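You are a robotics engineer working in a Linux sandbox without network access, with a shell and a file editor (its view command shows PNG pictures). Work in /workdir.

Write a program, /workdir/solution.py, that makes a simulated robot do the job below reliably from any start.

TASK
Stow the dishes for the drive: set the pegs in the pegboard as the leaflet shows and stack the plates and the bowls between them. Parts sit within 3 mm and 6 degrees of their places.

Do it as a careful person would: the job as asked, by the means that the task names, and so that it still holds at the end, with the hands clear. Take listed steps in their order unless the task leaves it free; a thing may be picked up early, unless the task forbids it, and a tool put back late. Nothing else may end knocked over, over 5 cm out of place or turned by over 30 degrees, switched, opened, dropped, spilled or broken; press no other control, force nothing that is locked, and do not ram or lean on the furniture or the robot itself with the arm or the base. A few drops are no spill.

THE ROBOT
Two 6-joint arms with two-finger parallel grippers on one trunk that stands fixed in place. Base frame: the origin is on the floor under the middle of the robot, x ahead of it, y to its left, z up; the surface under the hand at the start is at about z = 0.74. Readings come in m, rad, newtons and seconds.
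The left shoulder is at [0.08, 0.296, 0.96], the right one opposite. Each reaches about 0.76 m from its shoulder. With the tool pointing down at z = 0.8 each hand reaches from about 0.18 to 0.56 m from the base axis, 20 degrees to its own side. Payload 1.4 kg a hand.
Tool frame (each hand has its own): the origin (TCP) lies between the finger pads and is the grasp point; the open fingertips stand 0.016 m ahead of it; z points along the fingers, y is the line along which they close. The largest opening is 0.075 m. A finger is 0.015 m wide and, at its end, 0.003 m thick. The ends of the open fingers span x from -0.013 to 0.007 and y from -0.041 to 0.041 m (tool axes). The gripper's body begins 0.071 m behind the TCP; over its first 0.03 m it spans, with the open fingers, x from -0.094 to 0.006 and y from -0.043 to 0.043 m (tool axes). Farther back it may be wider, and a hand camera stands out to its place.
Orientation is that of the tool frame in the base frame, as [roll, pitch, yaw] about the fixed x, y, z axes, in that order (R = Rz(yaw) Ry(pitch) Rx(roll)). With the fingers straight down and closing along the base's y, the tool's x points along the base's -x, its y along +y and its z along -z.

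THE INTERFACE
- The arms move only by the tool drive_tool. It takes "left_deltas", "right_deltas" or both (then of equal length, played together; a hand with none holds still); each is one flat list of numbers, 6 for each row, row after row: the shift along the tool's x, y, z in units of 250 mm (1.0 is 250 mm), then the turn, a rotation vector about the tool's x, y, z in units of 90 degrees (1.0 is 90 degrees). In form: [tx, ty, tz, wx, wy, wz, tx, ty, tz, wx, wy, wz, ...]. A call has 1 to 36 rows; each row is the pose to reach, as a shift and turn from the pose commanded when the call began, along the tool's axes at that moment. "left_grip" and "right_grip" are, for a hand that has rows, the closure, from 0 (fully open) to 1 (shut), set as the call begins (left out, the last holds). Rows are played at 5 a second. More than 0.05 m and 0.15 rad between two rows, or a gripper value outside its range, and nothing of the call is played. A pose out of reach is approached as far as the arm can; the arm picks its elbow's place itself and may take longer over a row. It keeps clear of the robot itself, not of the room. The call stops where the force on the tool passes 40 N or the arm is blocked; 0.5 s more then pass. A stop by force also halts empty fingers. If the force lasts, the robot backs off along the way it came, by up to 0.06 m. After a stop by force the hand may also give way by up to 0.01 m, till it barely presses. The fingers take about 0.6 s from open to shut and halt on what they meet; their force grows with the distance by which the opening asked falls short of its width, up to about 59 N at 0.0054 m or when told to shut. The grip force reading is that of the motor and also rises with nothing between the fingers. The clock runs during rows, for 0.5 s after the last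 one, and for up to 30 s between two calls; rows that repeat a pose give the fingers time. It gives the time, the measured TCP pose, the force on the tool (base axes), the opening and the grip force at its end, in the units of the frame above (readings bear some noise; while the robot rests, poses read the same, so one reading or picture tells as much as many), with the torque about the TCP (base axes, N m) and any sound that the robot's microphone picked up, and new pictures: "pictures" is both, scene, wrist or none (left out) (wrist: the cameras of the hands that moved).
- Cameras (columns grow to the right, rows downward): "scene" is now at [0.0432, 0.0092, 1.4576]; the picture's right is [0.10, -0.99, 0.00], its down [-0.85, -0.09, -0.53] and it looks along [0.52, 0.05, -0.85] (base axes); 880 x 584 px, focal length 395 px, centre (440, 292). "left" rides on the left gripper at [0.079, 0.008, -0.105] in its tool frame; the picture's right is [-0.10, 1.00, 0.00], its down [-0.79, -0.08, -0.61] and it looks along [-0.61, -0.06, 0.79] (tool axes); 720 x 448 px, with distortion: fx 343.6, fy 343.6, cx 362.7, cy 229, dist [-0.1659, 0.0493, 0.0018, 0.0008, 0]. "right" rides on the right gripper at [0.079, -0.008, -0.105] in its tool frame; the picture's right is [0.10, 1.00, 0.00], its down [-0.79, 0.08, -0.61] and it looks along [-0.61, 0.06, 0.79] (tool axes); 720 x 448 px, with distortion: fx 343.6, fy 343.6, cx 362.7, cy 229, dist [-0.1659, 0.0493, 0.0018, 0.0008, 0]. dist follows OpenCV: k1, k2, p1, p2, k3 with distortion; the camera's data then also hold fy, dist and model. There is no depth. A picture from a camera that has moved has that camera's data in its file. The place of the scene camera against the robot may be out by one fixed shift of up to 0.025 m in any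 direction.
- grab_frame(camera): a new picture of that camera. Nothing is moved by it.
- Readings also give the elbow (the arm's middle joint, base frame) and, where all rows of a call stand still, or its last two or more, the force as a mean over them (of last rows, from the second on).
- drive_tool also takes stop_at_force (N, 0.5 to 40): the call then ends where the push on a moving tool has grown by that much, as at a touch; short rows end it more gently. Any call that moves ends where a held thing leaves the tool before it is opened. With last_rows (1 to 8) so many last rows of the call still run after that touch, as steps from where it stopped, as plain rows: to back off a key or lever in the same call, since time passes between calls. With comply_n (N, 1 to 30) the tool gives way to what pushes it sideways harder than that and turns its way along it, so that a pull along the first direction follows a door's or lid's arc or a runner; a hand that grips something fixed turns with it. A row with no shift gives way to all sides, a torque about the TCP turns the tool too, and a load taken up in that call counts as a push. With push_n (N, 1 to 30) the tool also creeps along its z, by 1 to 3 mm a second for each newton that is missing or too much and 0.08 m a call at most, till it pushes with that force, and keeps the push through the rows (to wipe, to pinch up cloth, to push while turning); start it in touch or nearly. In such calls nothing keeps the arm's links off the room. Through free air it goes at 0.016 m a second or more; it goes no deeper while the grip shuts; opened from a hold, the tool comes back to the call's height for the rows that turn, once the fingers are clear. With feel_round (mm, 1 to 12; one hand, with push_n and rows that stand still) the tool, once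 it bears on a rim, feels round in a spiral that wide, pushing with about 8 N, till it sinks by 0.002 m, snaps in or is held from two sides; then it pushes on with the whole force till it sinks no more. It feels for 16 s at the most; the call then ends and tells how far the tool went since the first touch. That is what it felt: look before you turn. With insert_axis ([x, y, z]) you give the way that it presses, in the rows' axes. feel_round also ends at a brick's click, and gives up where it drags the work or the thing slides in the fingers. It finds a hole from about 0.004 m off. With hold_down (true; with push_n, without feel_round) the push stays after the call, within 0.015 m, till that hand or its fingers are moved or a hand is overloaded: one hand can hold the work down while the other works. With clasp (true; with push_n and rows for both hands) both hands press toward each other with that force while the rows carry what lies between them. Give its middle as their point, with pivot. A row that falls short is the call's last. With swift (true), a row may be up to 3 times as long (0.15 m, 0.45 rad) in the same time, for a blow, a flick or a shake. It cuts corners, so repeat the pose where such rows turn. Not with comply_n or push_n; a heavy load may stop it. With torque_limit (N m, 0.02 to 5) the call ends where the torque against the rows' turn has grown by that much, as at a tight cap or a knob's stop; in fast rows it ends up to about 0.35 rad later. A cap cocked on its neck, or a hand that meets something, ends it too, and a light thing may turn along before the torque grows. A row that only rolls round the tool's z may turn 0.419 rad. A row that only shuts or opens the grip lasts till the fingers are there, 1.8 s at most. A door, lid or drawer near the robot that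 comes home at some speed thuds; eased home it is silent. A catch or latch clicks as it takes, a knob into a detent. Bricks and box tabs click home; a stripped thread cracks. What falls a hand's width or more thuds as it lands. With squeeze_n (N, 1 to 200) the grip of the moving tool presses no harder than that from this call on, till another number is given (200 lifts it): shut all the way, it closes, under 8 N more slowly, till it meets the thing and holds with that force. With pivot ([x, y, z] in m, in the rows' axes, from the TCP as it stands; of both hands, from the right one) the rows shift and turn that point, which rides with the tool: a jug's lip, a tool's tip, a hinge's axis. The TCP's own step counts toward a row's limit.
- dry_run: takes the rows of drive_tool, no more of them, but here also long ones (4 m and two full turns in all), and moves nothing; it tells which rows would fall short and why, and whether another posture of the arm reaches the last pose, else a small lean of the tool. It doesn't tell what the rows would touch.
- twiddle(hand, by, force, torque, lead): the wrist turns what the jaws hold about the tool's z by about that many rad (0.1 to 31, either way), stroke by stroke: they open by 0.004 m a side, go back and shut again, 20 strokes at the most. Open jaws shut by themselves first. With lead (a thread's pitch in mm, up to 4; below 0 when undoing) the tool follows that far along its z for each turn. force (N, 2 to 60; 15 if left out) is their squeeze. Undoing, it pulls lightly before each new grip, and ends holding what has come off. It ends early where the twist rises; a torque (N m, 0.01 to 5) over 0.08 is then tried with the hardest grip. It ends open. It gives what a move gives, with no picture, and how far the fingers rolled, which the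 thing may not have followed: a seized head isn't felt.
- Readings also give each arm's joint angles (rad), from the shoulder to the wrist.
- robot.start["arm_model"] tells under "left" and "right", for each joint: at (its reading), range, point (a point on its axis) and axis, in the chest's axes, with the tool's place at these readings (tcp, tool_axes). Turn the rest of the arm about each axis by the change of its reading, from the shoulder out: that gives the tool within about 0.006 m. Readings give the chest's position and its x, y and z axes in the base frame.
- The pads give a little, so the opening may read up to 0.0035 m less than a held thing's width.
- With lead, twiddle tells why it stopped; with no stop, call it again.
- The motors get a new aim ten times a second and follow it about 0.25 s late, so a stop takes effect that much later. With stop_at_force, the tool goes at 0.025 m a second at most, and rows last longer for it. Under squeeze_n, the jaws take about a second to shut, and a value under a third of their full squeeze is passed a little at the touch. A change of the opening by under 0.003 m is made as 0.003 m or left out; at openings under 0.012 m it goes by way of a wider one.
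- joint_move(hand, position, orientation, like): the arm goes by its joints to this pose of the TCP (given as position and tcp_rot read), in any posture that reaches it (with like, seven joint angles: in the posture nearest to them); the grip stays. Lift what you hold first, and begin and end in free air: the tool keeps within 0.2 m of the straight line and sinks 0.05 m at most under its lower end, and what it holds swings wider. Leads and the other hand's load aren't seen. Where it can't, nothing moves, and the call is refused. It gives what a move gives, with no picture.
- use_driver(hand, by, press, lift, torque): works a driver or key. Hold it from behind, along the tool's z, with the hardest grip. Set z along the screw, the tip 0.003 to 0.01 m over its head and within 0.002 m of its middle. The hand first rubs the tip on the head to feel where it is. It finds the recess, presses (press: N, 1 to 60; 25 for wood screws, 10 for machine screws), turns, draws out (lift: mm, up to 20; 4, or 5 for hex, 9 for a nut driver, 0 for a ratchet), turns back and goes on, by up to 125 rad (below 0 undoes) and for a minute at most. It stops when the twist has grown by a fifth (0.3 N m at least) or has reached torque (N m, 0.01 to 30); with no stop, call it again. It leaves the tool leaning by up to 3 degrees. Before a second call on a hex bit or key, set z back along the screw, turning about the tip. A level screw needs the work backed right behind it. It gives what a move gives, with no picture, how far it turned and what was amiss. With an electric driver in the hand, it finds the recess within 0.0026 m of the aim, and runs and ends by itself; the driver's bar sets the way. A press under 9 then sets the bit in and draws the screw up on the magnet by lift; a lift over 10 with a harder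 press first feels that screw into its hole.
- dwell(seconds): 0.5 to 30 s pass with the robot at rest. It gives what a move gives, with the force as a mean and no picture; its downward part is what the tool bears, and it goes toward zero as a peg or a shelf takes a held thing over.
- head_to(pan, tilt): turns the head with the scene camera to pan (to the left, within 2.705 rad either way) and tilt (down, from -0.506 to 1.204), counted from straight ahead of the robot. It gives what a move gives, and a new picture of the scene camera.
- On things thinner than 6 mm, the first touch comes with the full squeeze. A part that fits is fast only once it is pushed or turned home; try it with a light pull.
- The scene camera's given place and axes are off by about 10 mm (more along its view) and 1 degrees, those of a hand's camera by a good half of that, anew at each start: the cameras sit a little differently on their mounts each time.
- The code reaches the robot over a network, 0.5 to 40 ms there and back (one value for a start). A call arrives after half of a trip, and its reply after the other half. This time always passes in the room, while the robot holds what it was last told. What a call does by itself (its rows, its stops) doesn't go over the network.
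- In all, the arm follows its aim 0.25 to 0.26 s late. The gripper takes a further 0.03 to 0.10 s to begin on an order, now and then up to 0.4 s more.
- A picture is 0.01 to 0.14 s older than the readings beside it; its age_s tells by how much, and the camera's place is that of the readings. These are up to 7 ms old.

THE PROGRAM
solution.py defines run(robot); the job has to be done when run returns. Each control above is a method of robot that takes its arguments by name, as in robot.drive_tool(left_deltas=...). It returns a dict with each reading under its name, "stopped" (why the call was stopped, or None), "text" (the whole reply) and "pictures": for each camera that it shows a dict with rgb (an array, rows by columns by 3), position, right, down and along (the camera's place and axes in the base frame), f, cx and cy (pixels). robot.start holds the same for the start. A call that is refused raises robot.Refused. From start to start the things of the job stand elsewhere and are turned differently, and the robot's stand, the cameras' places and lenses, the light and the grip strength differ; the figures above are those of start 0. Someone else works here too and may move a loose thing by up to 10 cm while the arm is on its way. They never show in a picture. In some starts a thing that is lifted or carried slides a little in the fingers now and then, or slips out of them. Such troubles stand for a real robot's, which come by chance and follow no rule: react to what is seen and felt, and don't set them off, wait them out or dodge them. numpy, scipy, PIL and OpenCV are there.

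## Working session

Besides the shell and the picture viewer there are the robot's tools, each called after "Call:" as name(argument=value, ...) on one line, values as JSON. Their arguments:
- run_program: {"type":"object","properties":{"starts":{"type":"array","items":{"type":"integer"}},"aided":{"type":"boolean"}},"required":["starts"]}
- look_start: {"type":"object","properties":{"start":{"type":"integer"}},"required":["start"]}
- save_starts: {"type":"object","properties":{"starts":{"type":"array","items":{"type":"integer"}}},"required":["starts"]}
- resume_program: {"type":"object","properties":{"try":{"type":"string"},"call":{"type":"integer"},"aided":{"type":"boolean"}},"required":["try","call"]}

Start 0 reads:
time_s: 0.0
left_position: [0.3101, 0.2465, 0.9942]
left_tcp_rot: [3.138, 0.005, 3.135]
left_force: [0.9, 0.4, 0.0]
left_ft_torque: [-0.01, 0.01, 0.0]
left_gripper_width: 0.075
left_gripper_force: 0.1
left_joint angles: [0.183, 0.098, 0.0, 1.665, 1.374, 1.574, 0.175]
left_elbow: [0.105, 0.2919, 1.2228]
right_position: [0.3653, -0.4611, 0.9548]
right_tcp_rot: [-3.124, 0.009, 3.126]
right_force: [0.0, 0.1, -0.5]
right_ft_torque: [0.02, -0.02, -0.02]
right_gripper_width: 0.075
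right_gripper_force: 0.1
right_joint angles: [-0.429, 0.426, 0.0, 1.405, 1.297, 1.583, -0.414]
right_elbow: [0.1769, -0.3539, 1.1999]
chest position: [-0.0001, -0.0, 0.96]
chest axes: [[1.0, 0.0004, 0.0], [-0.0004, 1.0, 0.0], [0.0, 0.0, 1.0]]
head pan, tilt: [0.103, 1.016]
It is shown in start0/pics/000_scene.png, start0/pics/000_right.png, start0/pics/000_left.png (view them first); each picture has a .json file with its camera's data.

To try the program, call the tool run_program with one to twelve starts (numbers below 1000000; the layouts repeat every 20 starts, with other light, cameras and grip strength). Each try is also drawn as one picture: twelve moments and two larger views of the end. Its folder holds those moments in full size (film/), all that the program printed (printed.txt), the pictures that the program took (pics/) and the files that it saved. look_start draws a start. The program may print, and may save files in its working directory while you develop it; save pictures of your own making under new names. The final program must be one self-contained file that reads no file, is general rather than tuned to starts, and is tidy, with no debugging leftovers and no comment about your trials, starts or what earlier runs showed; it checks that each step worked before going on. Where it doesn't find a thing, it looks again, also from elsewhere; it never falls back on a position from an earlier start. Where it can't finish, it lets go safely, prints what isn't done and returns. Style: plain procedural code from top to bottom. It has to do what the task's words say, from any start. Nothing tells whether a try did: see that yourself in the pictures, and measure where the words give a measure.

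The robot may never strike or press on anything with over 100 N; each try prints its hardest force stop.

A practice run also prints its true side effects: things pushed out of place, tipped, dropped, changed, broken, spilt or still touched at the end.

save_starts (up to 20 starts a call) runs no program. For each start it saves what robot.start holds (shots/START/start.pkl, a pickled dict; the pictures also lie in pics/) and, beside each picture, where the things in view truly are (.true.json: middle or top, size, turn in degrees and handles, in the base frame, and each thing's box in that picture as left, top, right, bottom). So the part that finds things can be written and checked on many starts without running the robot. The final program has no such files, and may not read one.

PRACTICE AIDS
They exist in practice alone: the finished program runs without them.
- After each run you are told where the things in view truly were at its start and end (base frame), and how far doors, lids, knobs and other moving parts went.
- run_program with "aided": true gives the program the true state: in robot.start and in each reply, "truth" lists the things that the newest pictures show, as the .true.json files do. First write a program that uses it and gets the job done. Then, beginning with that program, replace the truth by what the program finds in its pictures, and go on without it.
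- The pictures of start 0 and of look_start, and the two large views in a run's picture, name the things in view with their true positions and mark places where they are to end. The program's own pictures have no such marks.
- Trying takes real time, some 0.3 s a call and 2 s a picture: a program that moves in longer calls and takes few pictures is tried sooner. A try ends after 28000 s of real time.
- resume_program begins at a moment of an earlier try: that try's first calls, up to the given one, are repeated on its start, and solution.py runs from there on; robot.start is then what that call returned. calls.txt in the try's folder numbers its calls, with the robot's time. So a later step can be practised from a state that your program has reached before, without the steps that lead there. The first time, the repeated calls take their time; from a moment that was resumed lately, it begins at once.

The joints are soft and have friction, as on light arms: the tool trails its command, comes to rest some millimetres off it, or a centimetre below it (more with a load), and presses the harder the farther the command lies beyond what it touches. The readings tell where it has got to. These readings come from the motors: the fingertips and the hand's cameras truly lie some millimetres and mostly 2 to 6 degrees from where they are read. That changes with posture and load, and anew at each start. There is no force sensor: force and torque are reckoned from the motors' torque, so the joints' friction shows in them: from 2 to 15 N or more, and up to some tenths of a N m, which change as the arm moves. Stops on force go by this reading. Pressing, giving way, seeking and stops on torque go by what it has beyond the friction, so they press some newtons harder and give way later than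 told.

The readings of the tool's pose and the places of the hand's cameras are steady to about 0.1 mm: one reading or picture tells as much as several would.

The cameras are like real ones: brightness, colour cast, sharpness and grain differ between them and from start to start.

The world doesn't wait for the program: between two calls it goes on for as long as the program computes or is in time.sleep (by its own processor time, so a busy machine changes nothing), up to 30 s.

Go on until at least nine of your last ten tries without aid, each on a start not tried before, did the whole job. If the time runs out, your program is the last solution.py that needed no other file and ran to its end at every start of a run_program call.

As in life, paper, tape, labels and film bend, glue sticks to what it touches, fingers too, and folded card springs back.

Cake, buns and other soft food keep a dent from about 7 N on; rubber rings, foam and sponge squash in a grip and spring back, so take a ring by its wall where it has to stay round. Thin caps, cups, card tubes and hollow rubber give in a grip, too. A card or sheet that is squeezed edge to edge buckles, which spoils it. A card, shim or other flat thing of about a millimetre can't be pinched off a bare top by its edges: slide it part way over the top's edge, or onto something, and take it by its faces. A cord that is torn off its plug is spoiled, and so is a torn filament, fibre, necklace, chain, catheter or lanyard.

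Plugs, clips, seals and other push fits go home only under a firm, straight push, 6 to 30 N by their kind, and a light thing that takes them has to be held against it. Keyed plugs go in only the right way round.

```bash
cd /workdir; ls -laR . | head -50; cat start0/pics/*.json; nproc; python3 -c "import cv2, scipy, numpy, sys; print(cv2.__version__, scipy.__version__, numpy.__version__, sys.version)"
```

```text
.:
total 16
drwxr-xr-x  4 agent agent 4096 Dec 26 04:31 .
drwxr-xr-x 22 root  root  4096 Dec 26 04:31 ..
drwxr-xr-x  2 agent agent 4096 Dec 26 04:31 pics
drwxr-xr-x  3 agent agent 4096 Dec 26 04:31 start0

./pics:
total 8
drwxr-xr-x 2 agent agent 4096 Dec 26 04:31 .
drwxr-xr-x 4 agent agent 4096 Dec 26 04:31 ..

./start0:
total 12
drwxr-xr-x 3 agent agent 4096 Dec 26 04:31 .
drwxr-xr-x 4 agent agent 4096 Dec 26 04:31 ..
drwxr-xr-x 2 agent agent 4096 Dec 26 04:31 pics

./start0/pics:
total 1520
drwxr-xr-x 2 agent agent   4096 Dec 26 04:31 .
drwxr-xr-x 3 agent agent   4096 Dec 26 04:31 ..
-rw-r--r-- 1 agent agent    276 Jan  1  1970 000_left.json
-rw-r--r-- 1 agent agent 367943 Jan  1  1970 000_left.png
-rw-r--r-- 1 agent agent    277 Jan  1  1970 000_right.json
-rw-r--r-- 1 agent agent 439994 Jan  1  1970 000_right.png
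-rw-r--r-- 1 agent agent    197 Jan  1  1970 000_scene.json
-rw-r--r-- 1 agent agent 721002 Jan  1  1970 000_scene.png
{"position": [0.2303, 0.2548, 1.0987], "right": [0.1036, 0.9946, 0.003], "down": [0.7832, -0.0834, 0.6162], "along": [0.6132, -0.0615, -0.7875], "f": 343.6, "cx": 362.7, "cy": 229.0, "fy": 343.6, "dist": [-0.1659, 0.0493, 0.0018, 0.0008, 0], "model": "radial", "age_s": 0.084}{"position": [0.2856, -0.4652, 1.0586], "right": [-0.0824, 0.9965, -0.0181], "down": [0.7831, 0.076, 0.6171], "along": [0.6163, 0.0367, -0.7867], "f": 343.6, "cx": 362.7, "cy": 229.0, "fy": 343.6, "dist": [-0.1659, 0.0493, 0.0018, 0.0008, 0], "model": "radial", "age_s": 0.086}{"position": [0.0432, 0.0092, 1.4576], "right": [0.1026, -0.9947, 0.0], "down": [-0.8458, -0.0872, -0.5264], "along": [0.5236, 0.054, -0.8502], "f": 395.3, "cx": 440.0, "cy": 292.0, "age_s": 0.077}2
4.12.0 1.16.1 2.3.5 3.13.15 (main, Aug  5 2026, 12:25:43) [GCC 15.3.0]
```

View /workdir/start0/pics/000_scene.png

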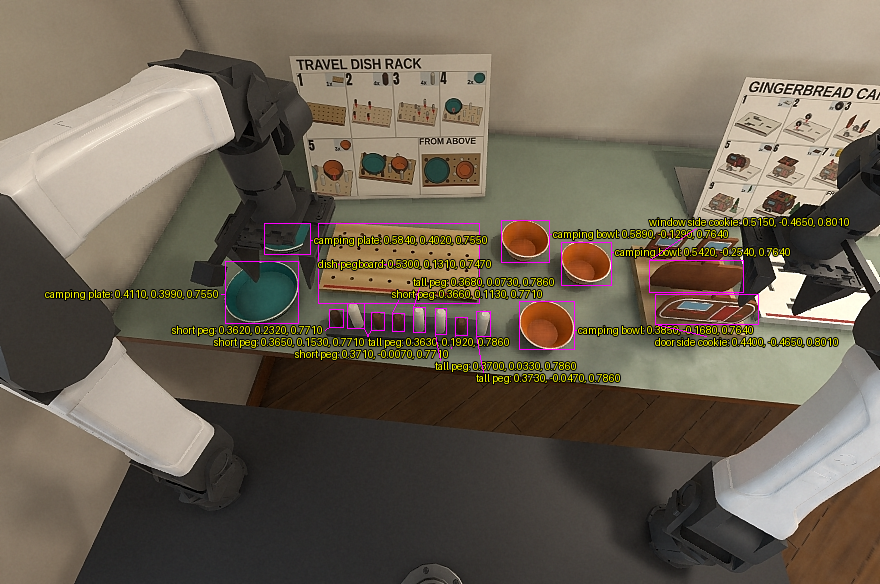

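View /workdir/start0/pics/000_right.png

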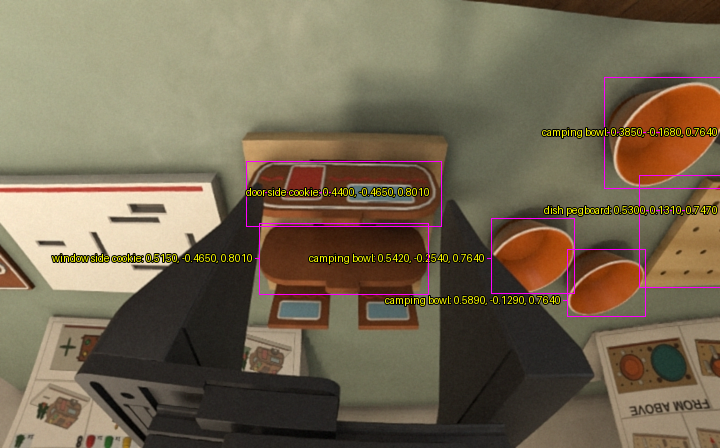

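View /workdir/start0/pics/000_left.png

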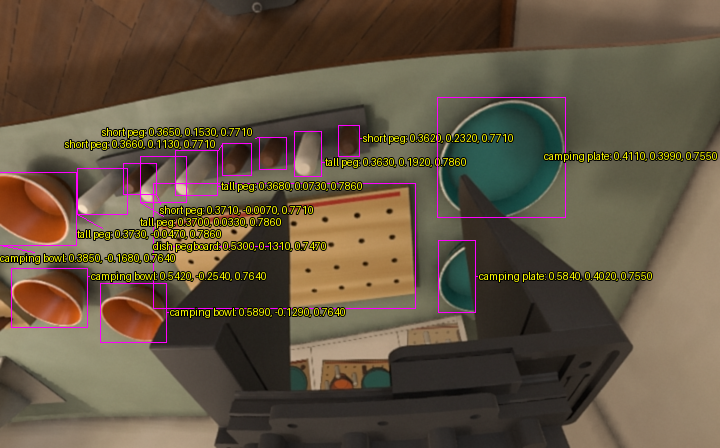

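Call:
save_starts(starts=[0,1,2,3,4,5,6,7,8,9,10,11,12,13,14,15,16,17,18,19])

```text
shots/0: start.pkl, pics/000_scene.true.json, pics/000_right.true.json, pics/000_left.true.json
shots/1: start.pkl, pics/000_scene.true.json, pics/000_right.true.json, pics/000_left.true.json
shots/2: start.pkl, pics/000_scene.true.json, pics/000_right.true.json, pics/000_left.true.json
shots/3: start.pkl, pics/000_scene.true.json, pics/000_right.true.json, pics/000_left.true.json
shots/4: start.pkl, pics/000_scene.true.json, pics/000_right.true.json, pics/000_left.true.json
shots/5: start.pkl, pics/000_scene.true.json, pics/000_right.true.json, pics/000_left.true.json
shots/6: start.pkl, pics/000_scene.true.json, pics/000_right.true.json, pics/000_left.true.json
shots/7: start.pkl, pics/000_scene.true.json, pics/000_right.true.json, pics/000_left.true.json
shots/8: start.pkl, pics/000_scene.true.json, pics/000_right.true.json, pics/000_left.true.json
shots/9: start.pkl, pics/000_scene.true.json, pics/000_right.true.json, pics/000_left.true.json
shots/10: start.pkl, pics/000_scene.true.json, pics/000_right.true.json, pics/000_left.true.json
shots/11: start.pkl, pics/000_scene.true.json, pics/000_right.true.json, pics/000_left.true.json
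shots/12: start.pkl, pics/000_scene.true.json, pics/000_right.true.json, pics/000_left.true.json
shots/13: start.pkl, pics/000_scene.true.json, pics/000_right.true.json, pics/000_left.true.json
shots/14: start.pkl, pics/000_scene.true.json, pics/000_right.true.json, pics/000_left.true.json
shots/15: start.pkl, pics/000_scene.true.json, pics/000_right.true.json, pics/000_left.true.json
shots/16: start.pkl, pics/000_scene.true.json, pics/000_right.true.json, pics/000_left.true.json
shots/17: start.pkl, pics/000_scene.true.json, pics/000_right.true.json, pics/000_left.true.json
shots/18: start.pkl, pics/000_scene.true.json, pics/000_right.true.json, pics/000_left.true.json
shots/19: start.pkl, pics/000_scene.true.json, pics/000_right.true.json, pics/000_left.true.json
```

Call:
look_start(start=1)

```text
time_s: 0.0
left_position: [0.2562, 0.0925, 1.016]
left_tcp_rot: [-3.128, -0.004, 3.133]
left_force: [0.3, 0.1, -0.5]
left_ft_torque: [-0.01, 0.0, -0.04]
left_gripper_width: 0.0749
left_gripper_force: 0.0
left_joint angles: [0.707, 0.176, 0.0, 1.489, 1.47, 1.557, 0.698]
left_elbow: [0.1112, 0.2569, 1.2201]
right_position: [0.3222, -0.2276, 1.0056]
right_tcp_rot: [3.136, -0.004, -3.134]
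right_force: [-0.5, 0.2, -0.2]
right_ft_torque: [-0.01, 0.01, -0.03]
right_gripper_width: 0.0749
right_gripper_force: 0.1
right_joint angles: [0.23, 0.168, 0.0, 1.541, 1.435, 1.564, 0.223]
right_elbow: [0.1219, -0.2851, 1.2201]
chest position: [-0.0001, -0.0001, 0.9601]
chest axes: [[1.0, 0.0, 0.0], [0.0, 1.0, 0.0], [0.0, 0.0, 1.0]]
head pan, tilt: [-0.066, 1.037]
pictures: runs/002_start1/pics/000_scene.png, runs/002_start1/pics/000_right.png, runs/002_start1/pics/000_left.png
```

```bash
cd /workdir; ls -R shots/0 runs; cat shots/0/pics/000_scene.true.json; echo; python3 -c "
import pickle
d=pickle.load(open('shots/0/start.pkl','rb'))
for k,v in d.items():
    if k=='pictures':
        for c,p in v.items(): print(c,{a:(b.shape if a=='rgb' else b) for a,b in p.items()})
    else: print(k,v)
"
```

```text
runs:
002_start1

runs/002_start1:
pics

runs/002_start1/pics:
000_left.json
000_left.png
000_right.json
000_right.png
000_scene.json
000_scene.png

shots/0:
pics
start.pkl

shots/0/pics:
000_left.json
000_left.png
000_left.true.json
000_right.json
000_right.png
000_right.true.json
000_scene.json
000_scene.png
000_scene.true.json
{"time_s": 0.0, "things": [{"name": "dish pegboard", "centre": [0.53, 0.131, 0.747], "size": [0.33, 0.18, 0.014], "yaw": -89.0, "tilt": 0, "foot_top_z": [0.74, 0.754], "box": [318, 223, 479, 303]}, {"name": "short peg", "centre": [0.362, 0.232, 0.771], "size": [0.02, 0.02, 0.053], "yaw": -88.0, "tilt": 0, "foot_top_z": [0.745, 0.798], "box": [329, 309, 343, 327]}, {"name": "short peg", "centre": [0.365, 0.153, 0.771], "size": [0.02, 0.02, 0.053], "yaw": -88.0, "tilt": 0, "foot_top_z": [0.745, 0.798], "box": [371, 312, 384, 330]}, {"name": "short peg", "centre": [0.366, 0.113, 0.771], "size": [0.02, 0.02, 0.053], "yaw": -88.0, "tilt": 0, "foot_top_z":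 [0.745, 0.798], "box": [392, 313, 404, 331]}, {"name": "short peg", "centre": [0.371, -0.007, 0.771], "size": [0.02, 0.02, 0.053], "yaw": -88.0, "tilt": 0, "foot_top_z": [0.745, 0.798], "box": [455, 317, 467, 335]}, {"name": "tall peg", "centre": [0.363, 0.192, 0.786], "size": [0.02, 0.02, 0.083], "yaw": -88.0, "tilt": 0, "foot_top_z": [0.745, 0.828], "box": [347, 303, 364, 328]}, {"name": "tall peg", "centre": [0.368, 0.073, 0.786], "size": [0.02, 0.02, 0.083], "yaw": -88.0, "tilt": 0, "foot_top_z": [0.745, 0.828], "box": [413, 307, 425, 332]}, {"name": "tall peg", "centre": [0.37, 0.033, 0.786], "size": [0.02, 0.02, 0.083], "yaw": -88.0, "tilt": 0, "foot_top_z": [0.745, 0.828], "box": [435, 308, 446, 334]}, {"name": "tall peg", "centre": [0.373, -0.047, 0.786], "size": [0.02, 0.02, 0.083], "yaw": -88.0, "tilt": 0, "foot_top_z": [0.745, 0.828], "box": [476, 311, 490, 336]}, {"name": "camping plate", "centre": [0.411, 0.399, 0.755], "size": [0.145, 0.145, 0.03], "yaw": -100.0, "tilt": 0, "foot_top_z": [0.74, 0.77], "box": [225, 261, 298, 323]}, {"name": "camping plate", "centre": [0.584, 0.402, 0.755], "size": [0.145, 0.145, 0.03], "yaw": -91.0, "tilt": 0, "foot_top_z": [0.74, 0.77], "box": [264, 223, 310, 254]}, {"name": "camping bowl", "centre": [0.385, -0.168, 0.764], "size": [0.102, 0.102, 0.048], "yaw": -89.0, "tilt": 0, "foot_top_z": [0.74, 0.788], "box": [519, 301, 574, 349]}, {"name": "camping bowl", "centre": [0.542, -0.254, 0.764], "size": [0.102, 0.102, 0.048], "yaw": -100.0, "tilt": 0, "foot_top_z": [0.74, 0.788], "box": [561, 242, 611, 285]}, {"name": "camping bowl", "centre": [0.589, -0.129, 0.764], "size": [0.102, 0.102, 0.048], "yaw": -94.0, "tilt": 0, "foot_top_z": [0.74, 0.788], "box": [501, 220, 549, 262]}, {"name": "door side cookie", "centre": [0.44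, -0.465, 0.801], "size": [0.164, 0.007, 0.103], "yaw": -90.0, "tilt": 0, "foot_top_z": [0.75, 0.853], "box": [655, 294, 758, 324]}, {"name": "window side cookie", "centre": [0.515, -0.465, 0.801], "size": [0.164, 0.007, 0.103], "yaw": 90.0, "tilt": 0, "foot_top_z": [0.75, 0.853], "box": [649, 260, 743, 292]}]}
stopped None
text time_s: 0.0
left_position: [0.3101, 0.2465, 0.9942]
left_tcp_rot: [3.138, 0.005, 3.135]
left_force: [0.9, 0.4, 0.0]
left_ft_torque: [-0.01, 0.01, 0.0]
left_gripper_width: 0.075
left_gripper_force: 0.1
left_joint angles: [0.183, 0.098, 0.0, 1.665, 1.374, 1.574, 0.175]
left_elbow: [0.105, 0.2919, 1.2228]
right_position: [0.3653, -0.4611, 0.9548]
right_tcp_rot: [-3.124, 0.009, 3.126]
right_force: [0.0, 0.1, -0.5]
right_ft_torque: [0.02, -0.02, -0.02]
right_gripper_width: 0.075
right_gripper_force: 0.1
right_joint angles: [-0.429, 0.426, 0.0, 1.405, 1.297, 1.583, -0.414]
right_elbow: [0.1769, -0.3539, 1.1999]
chest position: [-0.0001, -0.0, 0.96]
chest axes: [[1.0, 0.0004, 0.0], [-0.0004, 1.0, 0.0], [0.0, 0.0, 1.0]]
head pan, tilt: [0.103, 1.016]
time_s 0.0
left_position [0.3101, 0.2465, 0.9942]
left_tcp_rot [3.138, 0.005, 3.135]
left_force [0.9, 0.4, 0.0]
left_ft_torque [-0.01, 0.01, 0.0]
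left_gripper_width 0.075
left_gripper_force 0.1
left_joint angles [0.183, 0.098, 0.0, 1.665, 1.374, 1.574, 0.175]
left_elbow [0.105, 0.2919, 1.2228]
right_position [0.3653, -0.4611, 0.9548]
right_tcp_rot [-3.124, 0.009, 3.126]
right_force [0.0, 0.1, -0.5]
right_ft_torque [0.02, -0.02, -0.02]
right_gripper_width 0.075
right_gripper_force 0.1
right_joint angles [-0.429, 0.426, 0.0, 1.405, 1.297, 1.583, -0.414]
right_elbow [0.1769, -0.3539, 1.1999]
chest position [-0.0001, -0.0, 0.96]
chest axes [[1.0, 0.0004, 0.0], [-0.0004, 1.0, 0.0], [0.0, 0.0, 1.0]]
head pan, tilt [0.103, 1.016]
scene {'position': array([0.0432, 0.0092, 1.4576]), 'right': array([ 0.1026, -0.9947,  0.    ]), 'down': array([-0.8458, -0.0872, -0.5264]), 'along': array([ 0.5236,  0.054 , -0.8502]), 'f': 395.3, 'cx': 440.0, 'cy': 292.0, 'age_s': 0.077, 'rgb': (584, 880, 3)}
right {'position': array([ 0.2856, -0.4652,  1.0586]), 'right': array([-0.0824,  0.9965, -0.0181]), 'down': array([0.7831, 0.076 , 0.6171]), 'along': array([ 0.6163,  0.0367, -0.7867]), 'f': 343.6, 'cx': 362.7, 'cy': 229.0, 'fy': 343.6, 'dist': array([-0.1659,  0.0493,  0.0018,  0.0008,  0.    ]), 'model': 'radial', 'age_s': 0.086, 'rgb': (448, 720, 3)}
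left {'position': array([0.2303, 0.2548, 1.0987]), 'right': array([0.1036, 0.9946, 0.003 ]), 'down': array([ 0.7832, -0.0834,  0.6162]), 'along': array([ 0.6132, -0.0615, -0.7875]), 'f': 343.6, 'cx': 362.7, 'cy': 229.0, 'fy': 343.6, 'dist': array([-0.1659,  0.0493,  0.0018,  0.0008,  0.    ]), 'model': 'radial', 'age_s': 0.084, 'rgb': (448, 720, 3)}
arm_model {'left': {'at': [0.18309, 0.09861, 0.0, 1.66487, 1.37305, 1.57481, 0.17523], 'range': [[-2.58309, 3.01942], [-1.53589, 2.05949], [0.0, 0.0], [0.03491, 3.05433], [-1.53589, 1.53589], [0.03491, 3.10669], [-2.05949, 2.05949]], 'point': [[0.06, 0.3, -0.0409], [0.0797, 0.2963, 0.0], [0.0797, 0.2963, 0.0], [0.1052, 0.2916, 0.2627], [0.3529, 0.2457, 0.2747], [0.3922, 0.2385, 0.2009], [0.3535, 0.2458, 0.1654]], 'axis': [[0.0, 0.0, -1.0], [0.1821, 0.9833, 0.0], [0.0, 0.0, 0.0], [0.1821, 0.9833, 0.0], [0.1821, 0.9833, 0.0], [0.9833, -0.1821, 0.0051], [-0.0058, -0.003, 1.0]], 'slides': [False, False, False, False, False, False, False], 'tcp': [0.3103, 0.2465, 0.0341], 'tool_axes': [[-1.0, 0.0079, -0.0058], [0.0079, 1.0, 0.003], [0.0058, 0.003, -1.0]]}, 'right': {'at': [-0.4297, 0.42569, 0.0, 1.40499, 1.29626, 1.58284, -0.41277], 'range': [[-2.58309, 3.01942], [-1.53589, 2.05949], [0.0, 0.0], [0.03491, 3.05433], [-1.53589, 1.53589], [0.03491, 3.10669], [-2.05949, 2.05949]], 'point': [[0.06, -0.3, -0.0409], [0.0782, -0.3083, 0.0], [0.0782, -0.3083, 0.0], [0.1773, -0.3537, 0.2404], [0.4066, -0.4588, 0.2355], [0.4434, -0.4757, 0.1621], [0.4078, -0.4599, 0.1262]], 'axis': [[0.0, 0.0, 1.0], [0.4166, 0.9091, 0.0], [0.0, 0.0, 0.0], [0.4166, 0.9091, 0.0], [0.4166, 0.9091, 0.0], [-0.909, 0.4166, -0.0147], [0.0084, -0.017, -0.9998]], 'slides': [False, False, False, False, False, False, False], 'tcp': [0.3649, -0.4614, -0.0052], 'tool_axes':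 [[-0.9998, 0.017, -0.0087], [0.0171, 0.9997, -0.0169], [0.0084, -0.017, -0.9998]]}}
```

View /workdir/runs/002_start1/pics/000_scene.png

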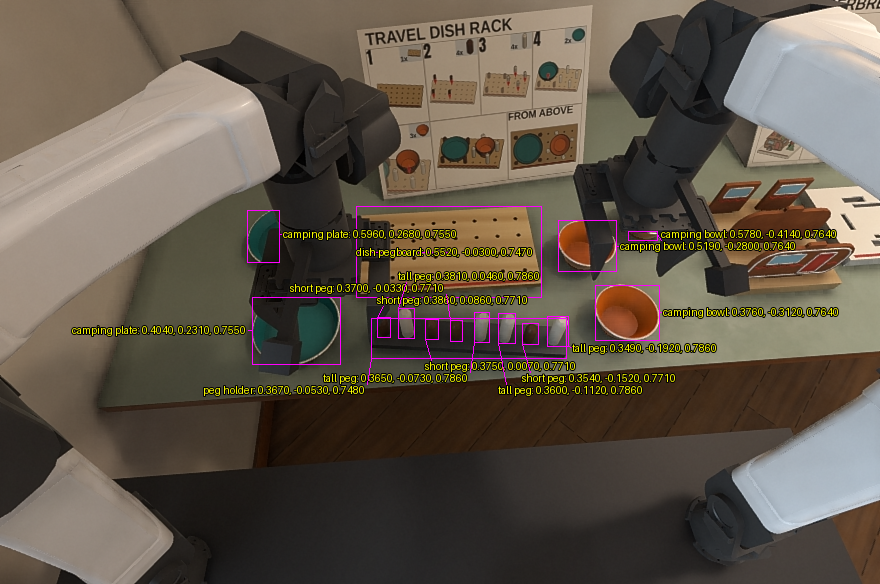

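```bash
cd /workdir; mkdir -p tmp; python3 -c "
import cv2, numpy as np, json
for g in range(0,20,4):
    ims=[]
    for s in range(g,g+4):
        im=cv2.imread(f'shots/{s}/pics/000_scene.png'); cv2.putText(im,str(s),(10,30),0,1,(0,0,255),2); ims.append(im)
    cv2.imwrite(f'tmp/m{g}.png',np.vstack([np.hstack(ims[:2]),np.hstack(ims[2:])]))
for s in range(20):
    seen={}
    for c in ['scene','left','right']:
        for t in json.load(open(f'shots/{s}/pics/000_{c}.true.json'))['things']:
            seen[(t['name'],tuple(t.get('centre',t.get('top',[0]))))]=t
    print('--',s)
    for k,t in sorted(seen.items()):
        if 'peg' in t['name'] and t['name'] not in('dish pegboard','peg holder'): continue
        print('  ',t['name'],k[1],t.get('size'),t.get('yaw'))
    pe=sorted([(k[1][1],k[0][0],k[1][0]) for k in seen if k[0] in('short peg','tall peg')],reverse=True)
    print('   ',''.join(p[1] for p in pe),pe[0] if pe else None,pe[-1] if pe else None)
"
```

```text
-- 0
   camping bowl (0.385, -0.168, 0.764) [0.102, 0.102, 0.048] -89.0
   camping bowl (0.542, -0.254, 0.764) [0.102, 0.102, 0.048] -100.0
   camping bowl (0.589, -0.129, 0.764) [0.102, 0.102, 0.048] -94.0
   camping plate (0.411, 0.399, 0.755) [0.145, 0.145, 0.03] -100.0
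   camping plate (0.584, 0.402, 0.755) [0.145, 0.145, 0.03] -91.0
   dish pegboard (0.53, 0.131, 0.747) [0.33, 0.18, 0.014] -89.0
   door side cookie (0.44, -0.465, 0.801) [0.164, 0.007, 0.103] -90.0
   window side cookie (0.515, -0.465, 0.801) [0.164, 0.007, 0.103] 90.0
    stssttst (0.232, 's', 0.362) (-0.047, 't', 0.373)
-- 1
   camping bowl (0.376, -0.312, 0.764) [0.102, 0.102, 0.048] -87.0
   camping bowl (0.519, -0.28, 0.764) [0.102, 0.102, 0.048] -93.0
   camping bowl (0.578, -0.414, 0.764) [0.102, 0.102, 0.048] -80.0
   camping plate (0.404, 0.231, 0.755) [0.145, 0.145, 0.03] -89.0
   camping plate (0.596, 0.268, 0.755) [0.145, 0.145, 0.03] -78.0
   dish pegboard (0.552, -0.03, 0.747) [0.33, 0.18, 0.014] -91.0
   peg holder (0.367, -0.053, 0.748) [0.32, 0.05, 0.016] -98.0
    stssttst (0.086, 's', 0.386) (-0.192, 't', 0.349)
-- 2
   camping bowl (0.342, -0.127, 0.764) [0.102, 0.102, 0.048] -89.0
   camping bowl (0.418, -0.272, 0.764) [0.102, 0.102, 0.048] -80.0
   camping bowl (0.487, -0.114, 0.764) [0.102, 0.102, 0.048] -90.0
   camping plate (0.347, 0.437, 0.755) [0.145, 0.145, 0.03] -82.0
   camping plate (0.547, 0.438, 0.755) [0.145, 0.145, 0.03] 20.0
   dish pegboard (0.501, 0.124, 0.747) [0.33, 0.18, 0.014] -93.0
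   door side cookie (0.39, -0.465, 0.801) [0.164, 0.007, 0.103] -90.0
   window side cookie (0.465, -0.465, 0.801) [0.164, 0.007, 0.103] 90.0
    stssttst (0.263, 's', 0.359) (-0.017, 't', 0.353)
-- 3
   camping bowl (0.379, -0.308, 0.764) [0.102, 0.102, 0.048] -96.0
   camping bowl (0.517, -0.42, 0.764) [0.102, 0.102, 0.048] -75.0
   camping bowl (0.576, -0.286, 0.764) [0.102, 0.102, 0.048] -86.0
   camping plate (0.399, 0.246, 0.755) [0.145, 0.145, 0.03] -92.0
   camping plate (0.677, 0.231, 0.755) [0.145, 0.145, 0.03] 72.0
   dish pegboard (0.547, -0.046, 0.747) [0.33, 0.18, 0.014] -88.0
   door side cookie (0.44, -0.615, 0.801) [0.164, 0.007, 0.103] -90.0
   peg holder (0.375, -0.052, 0.748) [0.32, 0.05, 0.016] -95.0
    stssttst (0.088, 's', 0.386) (-0.191, 't', 0.364)
-- 4
   camping bowl (0.383, -0.145, 0.764) [0.102, 0.102, 0.048] -103.0
   camping bowl (0.519, -0.262, 0.764) [0.102, 0.102, 0.048] 87.0
   camping bowl (0.56, -0.136, 0.764) [0.102, 0.102, 0.048] -93.0
   camping plate (0.423, 0.377, 0.755) [0.145, 0.145, 0.03] -96.0
   camping plate (0.615, 0.408, 0.755) [0.145, 0.145, 0.03] -68.0
   dish pegboard (0.578, 0.104, 0.747) [0.33, 0.18, 0.014] -91.0
   door side cookie (0.44, -0.465, 0.801) [0.164, 0.007, 0.103] -90.0
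   peg holder (0.382, 0.093, 0.748) [0.32, 0.05, 0.016] -92.0
    stssttst (0.233, 's', 0.387) (-0.047, 't', 0.377)
-- 5
   camping bowl (0.442, -0.077, 0.764) [0.102, 0.102, 0.048] -91.0
   camping bowl (0.583, -0.226, 0.764) [0.102, 0.102, 0.048] -59.0
   camping bowl (0.598, -0.08, 0.764) [0.102, 0.102, 0.048] -91.0
   camping plate (0.479, 0.48, 0.755) [0.145, 0.145, 0.03] -92.0
   camping plate (0.684, 0.474, 0.755) [0.145, 0.145, 0.03] -62.0
   dish pegboard (0.624, 0.168, 0.747) [0.33, 0.18, 0.014] -97.0
   door side cookie (0.49, -0.415, 0.801) [0.164, 0.007, 0.103] -90.0
   peg holder (0.448, 0.157, 0.748) [0.32, 0.05, 0.016] -99.0
    stssttst (0.295, 's', 0.47) (0.018, 't', 0.427)
-- 6
   camping bowl (0.384, -0.275, 0.764) [0.102, 0.102, 0.048] -84.0
   camping bowl (0.555, -0.226, 0.764) [0.102, 0.102, 0.048] -83.0
   camping bowl (0.595, -0.354, 0.764) [0.102, 0.102, 0.048] -101.0
   camping plate (0.433, 0.342, 0.755) [0.145, 0.145, 0.03] -86.0
   camping plate (0.63, 0.306, 0.755) [0.145, 0.145, 0.03] -84.0
   dish pegboard (0.582, 0.03, 0.747) [0.33, 0.18, 0.014] -94.0
   door side cookie (0.44, -0.565, 0.801) [0.164, 0.007, 0.103] -90.0
   window side cookie (0.515, -0.565, 0.801) [0.164, 0.007, 0.103] 90.0
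    stssttst (0.175, 's', 0.42) (-0.105, 't', 0.421)
-- 7
   camping bowl (0.331, -0.157, 0.764) [0.102, 0.102, 0.048] -90.0
   camping bowl (0.495, -0.133, 0.764) [0.102, 0.102, 0.048] -90.0
   camping bowl (0.505, -0.283, 0.764) [0.102, 0.102, 0.048] -95.0
   camping plate (0.379, 0.413, 0.755) [0.145, 0.145, 0.03] -87.0
   camping plate (0.63, 0.4, 0.755) [0.145, 0.145, 0.03] -87.0
   dish pegboard (0.521, 0.137, 0.747) [0.33, 0.18, 0.014] -91.0
   door side cookie (0.39, -0.465, 0.801) [0.164, 0.007, 0.103] -90.0
   window side cookie (0.465, -0.465, 0.801) [0.164, 0.007, 0.103] 90.0
    stssttst (0.256, 's', 0.35) (-0.023, 't', 0.37)
-- 8
   camping bowl (0.382, -0.305, 0.764) [0.102, 0.102, 0.048] -92.0
   camping bowl (0.529, -0.41, 0.764) [0.102, 0.102, 0.048] -71.0
   camping bowl (0.577, -0.276, 0.764) [0.102, 0.102, 0.048] -79.0
   camping plate (0.389, 0.247, 0.755) [0.145, 0.145, 0.03] -93.0
   camping plate (0.59, 0.313, 0.755) [0.145, 0.145, 0.03] 158.0
   dish pegboard (0.59, -0.025, 0.747) [0.33, 0.18, 0.014] -92.0
   peg holder (0.383, -0.013, 0.748) [0.32, 0.05, 0.016] -88.0
    stssttst (0.127, 's', 0.377) (-0.152, 't', 0.389)
-- 9
   camping bowl (0.404, -0.267, 0.764) [0.102, 0.102, 0.048] -80.0
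   camping bowl (0.44, -0.422, 0.764) [0.102, 0.102, 0.048] -120.0
   camping bowl (0.543, -0.267, 0.764) [0.102, 0.102, 0.048] -90.0
   camping plate (0.351, 0.278, 0.755) [0.145, 0.145, 0.03] -91.0
   camping plate (0.552, 0.272, 0.755) [0.145, 0.145, 0.03] -113.0
   dish pegboard (0.518, -0.025, 0.747) [0.33, 0.18, 0.014] -91.0
   peg holder (0.339, -0.015, 0.748) [0.32, 0.05, 0.016] -85.0
    stssttst (0.125, 's', 0.327) (-0.154, 't', 0.35)
-- 10
   camping bowl (0.471, -0.194, 0.764) [0.102, 0.102, 0.048] -81.0
   camping bowl (0.649, -0.322, 0.764) [0.102, 0.102, 0.048] -93.0
   camping bowl (0.692, -0.193, 0.764) [0.102, 0.102, 0.048] -86.0
   camping plate (0.521, 0.377, 0.755) [0.145, 0.145, 0.03] -80.0
   camping plate (0.727, 0.383, 0.755) [0.145, 0.145, 0.03] -95.0
   dish pegboard (0.676, 0.056, 0.747) [0.33, 0.18, 0.014] -84.0
   door side cookie (0.54, -0.515, 0.801) [0.164, 0.007, 0.103] -90.0
   window side cookie (0.615, -0.515, 0.801) [0.164, 0.007, 0.103] 90.0
    stssttst (0.224, 's', 0.495) (-0.053, 't', 0.452)
-- 11
   camping bowl (0.326, -0.26, 0.764) [0.102, 0.102, 0.048] -80.0
   camping bowl (0.48, -0.385, 0.764) [0.102, 0.102, 0.048] -85.0
   camping bowl (0.581, -0.229, 0.764) [0.102, 0.102, 0.048] -77.0
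   camping plate (0.379, 0.326, 0.755) [0.145, 0.145, 0.03] -85.0
   camping plate (0.584, 0.306, 0.755) [0.145, 0.145, 0.03] -81.0
   dish pegboard (0.532, 0.033, 0.747) [0.33, 0.18, 0.014] -86.0
   peg holder (0.35, 0.0, 0.748) [0.32, 0.05, 0.016] -95.0
    stssttst (0.139, 's', 0.361) (-0.14, 't', 0.338)
-- 12
   camping bowl (0.385, -0.43, 0.764) [0.102, 0.102, 0.048] -66.0
   camping bowl (0.404, -0.285, 0.764) [0.102, 0.102, 0.048] -92.0
   camping bowl (0.598, -0.306, 0.764) [0.102, 0.102, 0.048] -71.0
   camping plate (0.407, 0.259, 0.755) [0.145, 0.145, 0.03] -71.0
   camping plate (0.623, 0.262, 0.755) [0.145, 0.145, 0.03] 1.0
   dish pegboard (0.588, -0.045, 0.747) [0.33, 0.18, 0.014] -85.0
   door side cookie (0.44, -0.615, 0.801) [0.164, 0.007, 0.103] -90.0
   peg holder (0.344, -0.053, 0.748) [0.32, 0.05, 0.016] -90.0
    stssttst (0.087, 's', 0.345) (-0.193, 't', 0.343)
-- 13
   camping bowl (0.338, -0.183, 0.764) [0.102, 0.102, 0.048] -83.0
   camping bowl (0.39, -0.332, 0.764) [0.102, 0.102, 0.048] 34.0
   camping bowl (0.556, -0.209, 0.764) [0.102, 0.102, 0.048] -75.0
   camping plate (0.318, 0.371, 0.755) [0.145, 0.145, 0.03] -98.0
   camping plate (0.506, 0.366, 0.755) [0.145, 0.145, 0.03] -98.0
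   dish pegboard (0.468, 0.076, 0.747) [0.33, 0.18, 0.014] -91.0
   peg holder (0.333, 0.052, 0.748) [0.32, 0.05, 0.016] -90.0
    stssttst (0.192, 's', 0.333) (-0.088, 't', 0.333)
-- 14
   camping bowl (0.393, -0.126, 0.764) [0.102, 0.102, 0.048] -84.0
   camping bowl (0.46, -0.272, 0.764) [0.102, 0.102, 0.048] 144.0
   camping bowl (0.648, -0.14, 0.764) [0.102, 0.102, 0.048] -118.0
   camping plate (0.422, 0.456, 0.755) [0.145, 0.145, 0.03] -105.0
   camping plate (0.6, 0.395, 0.755) [0.145, 0.145, 0.03] -90.0
   dish pegboard (0.568, 0.118, 0.747) [0.33, 0.18, 0.014] -91.0
   peg holder (0.375, 0.111, 0.748) [0.32, 0.05, 0.016] -83.0
    stssttst (0.25, 's', 0.358) (-0.028, 't', 0.392)
-- 15
   camping bowl (0.369, -0.387, 0.764) [0.102, 0.102, 0.048] 111.0
   camping bowl (0.42, -0.251, 0.764) [0.102, 0.102, 0.048] -93.0
   camping bowl (0.545, -0.235, 0.764) [0.102, 0.102, 0.048] -90.0
   camping plate (0.371, 0.332, 0.755) [0.145, 0.145, 0.03] -76.0
   camping plate (0.597, 0.276, 0.755) [0.145, 0.145, 0.03] -89.0
   dish pegboard (0.475, 0.01, 0.747) [0.33, 0.18, 0.014] -88.0
   peg holder (0.322, 0.0, 0.748) [0.32, 0.05, 0.016] -93.0
    stssttst (0.139, 's', 0.33) (-0.14, 't', 0.314)
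-- 16
   camping bowl (0.41, -0.289, 0.764) [0.102, 0.102, 0.048] -91.0
   camping bowl (0.504, -0.429, 0.764) [0.102, 0.102, 0.048] 38.0
   camping bowl (0.602, -0.286, 0.764) [0.102, 0.102, 0.048] -92.0
   camping plate (0.402, 0.269, 0.755) [0.145, 0.145, 0.03] -86.0
   camping plate (0.599, 0.227, 0.755) [0.145, 0.145, 0.03] 85.0
   dish pegboard (0.534, -0.043, 0.747) [0.33, 0.18, 0.014] -86.0
   peg holder (0.38, -0.057, 0.748) [0.32, 0.05, 0.016] -93.0
    stssttst (0.083, 's', 0.386) (-0.196, 't', 0.373)
-- 17
   camping bowl (0.378, -0.139, 0.764) [0.102, 0.102, 0.048] -87.0
   camping bowl (0.548, -0.282, 0.764) [0.102, 0.102, 0.048] -169.0
   camping bowl (0.572, -0.134, 0.764) [0.102, 0.102, 0.048] -82.0
   camping plate (0.349, 0.415, 0.755) [0.145, 0.145, 0.03] -93.0
   camping plate (0.551, 0.433, 0.755) [0.145, 0.145, 0.03] -92.0
   dish pegboard (0.52, 0.117, 0.747) [0.33, 0.18, 0.014] -99.0
   door side cookie (0.39, -0.465, 0.801) [0.164, 0.007, 0.103] -90.0
   window side cookie (0.465, -0.465, 0.801) [0.164, 0.007, 0.103] 90.0
    stssttst (0.235, 's', 0.31) (-0.042, 't', 0.352)
-- 18
   camping bowl (0.291, -0.075, 0.764) [0.102, 0.102, 0.048] -86.0
   camping bowl (0.326, -0.228, 0.764) [0.102, 0.102, 0.048] 43.0
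   camping bowl (0.497, -0.088, 0.764) [0.102, 0.102, 0.048] -87.0
   camping plate (0.318, 0.495, 0.755) [0.145, 0.145, 0.03] -94.0
   camping plate (0.503, 0.493, 0.755) [0.145, 0.145, 0.03] -93.0
   dish pegboard (0.456, 0.174, 0.747) [0.33, 0.18, 0.014] -80.0
   door side cookie (0.34, -0.415, 0.801) [0.164, 0.007, 0.103] -90.0
   peg holder (0.256, 0.18, 0.748) [0.32, 0.05, 0.016] -86.0
    stssttst (0.32, 's', 0.246) (0.04, 't', 0.265)
-- 19
   camping bowl (0.503, -0.189, 0.764) [0.102, 0.102, 0.048] 165.0
   camping bowl (0.557, -0.34, 0.764) [0.102, 0.102, 0.048] -161.0
   camping bowl (0.663, -0.193, 0.764) [0.102, 0.102, 0.048] -65.0
   camping plate (0.457, 0.358, 0.755) [0.145, 0.145, 0.03] -82.0
   camping plate (0.643, 0.361, 0.755) [0.145, 0.145, 0.03] -78.0
   dish pegboard (0.621, 0.085, 0.747) [0.33, 0.18, 0.014] -95.0
   peg holder (0.427, 0.095, 0.748) [0.32, 0.05, 0.016] -80.0
    stssttst (0.233, 's', 0.402) (-0.043, 't', 0.451)
```

View /workdir/tmp/m0.png

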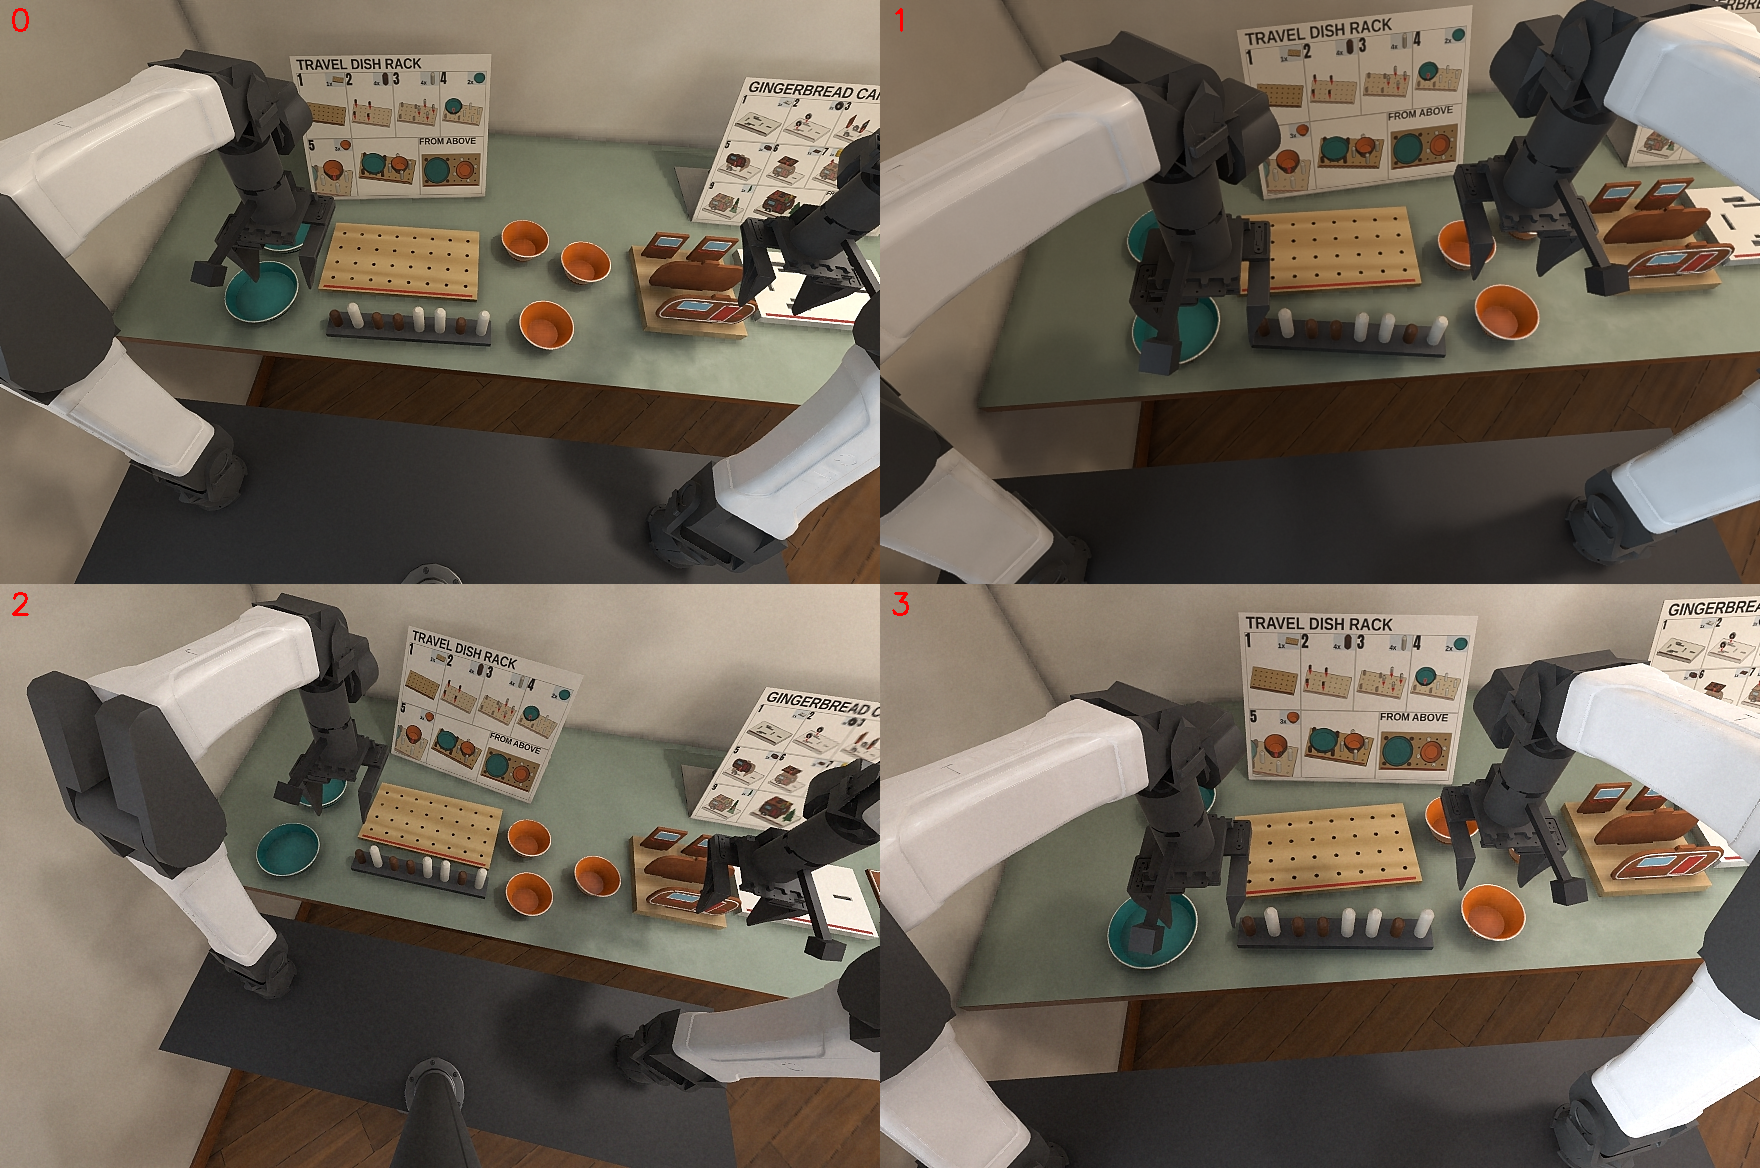

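```bash
cd /workdir; python3 -c "
import cv2, numpy as np, json
im=cv2.imread('shots/3/pics/000_scene.png')
cv2.imwrite('tmp/a.png',cv2.resize(im[20:210,350:610],None,fx=6,fy=6,interpolation=cv2.INTER_CUBIC))
"
```

```text
(no output)
```

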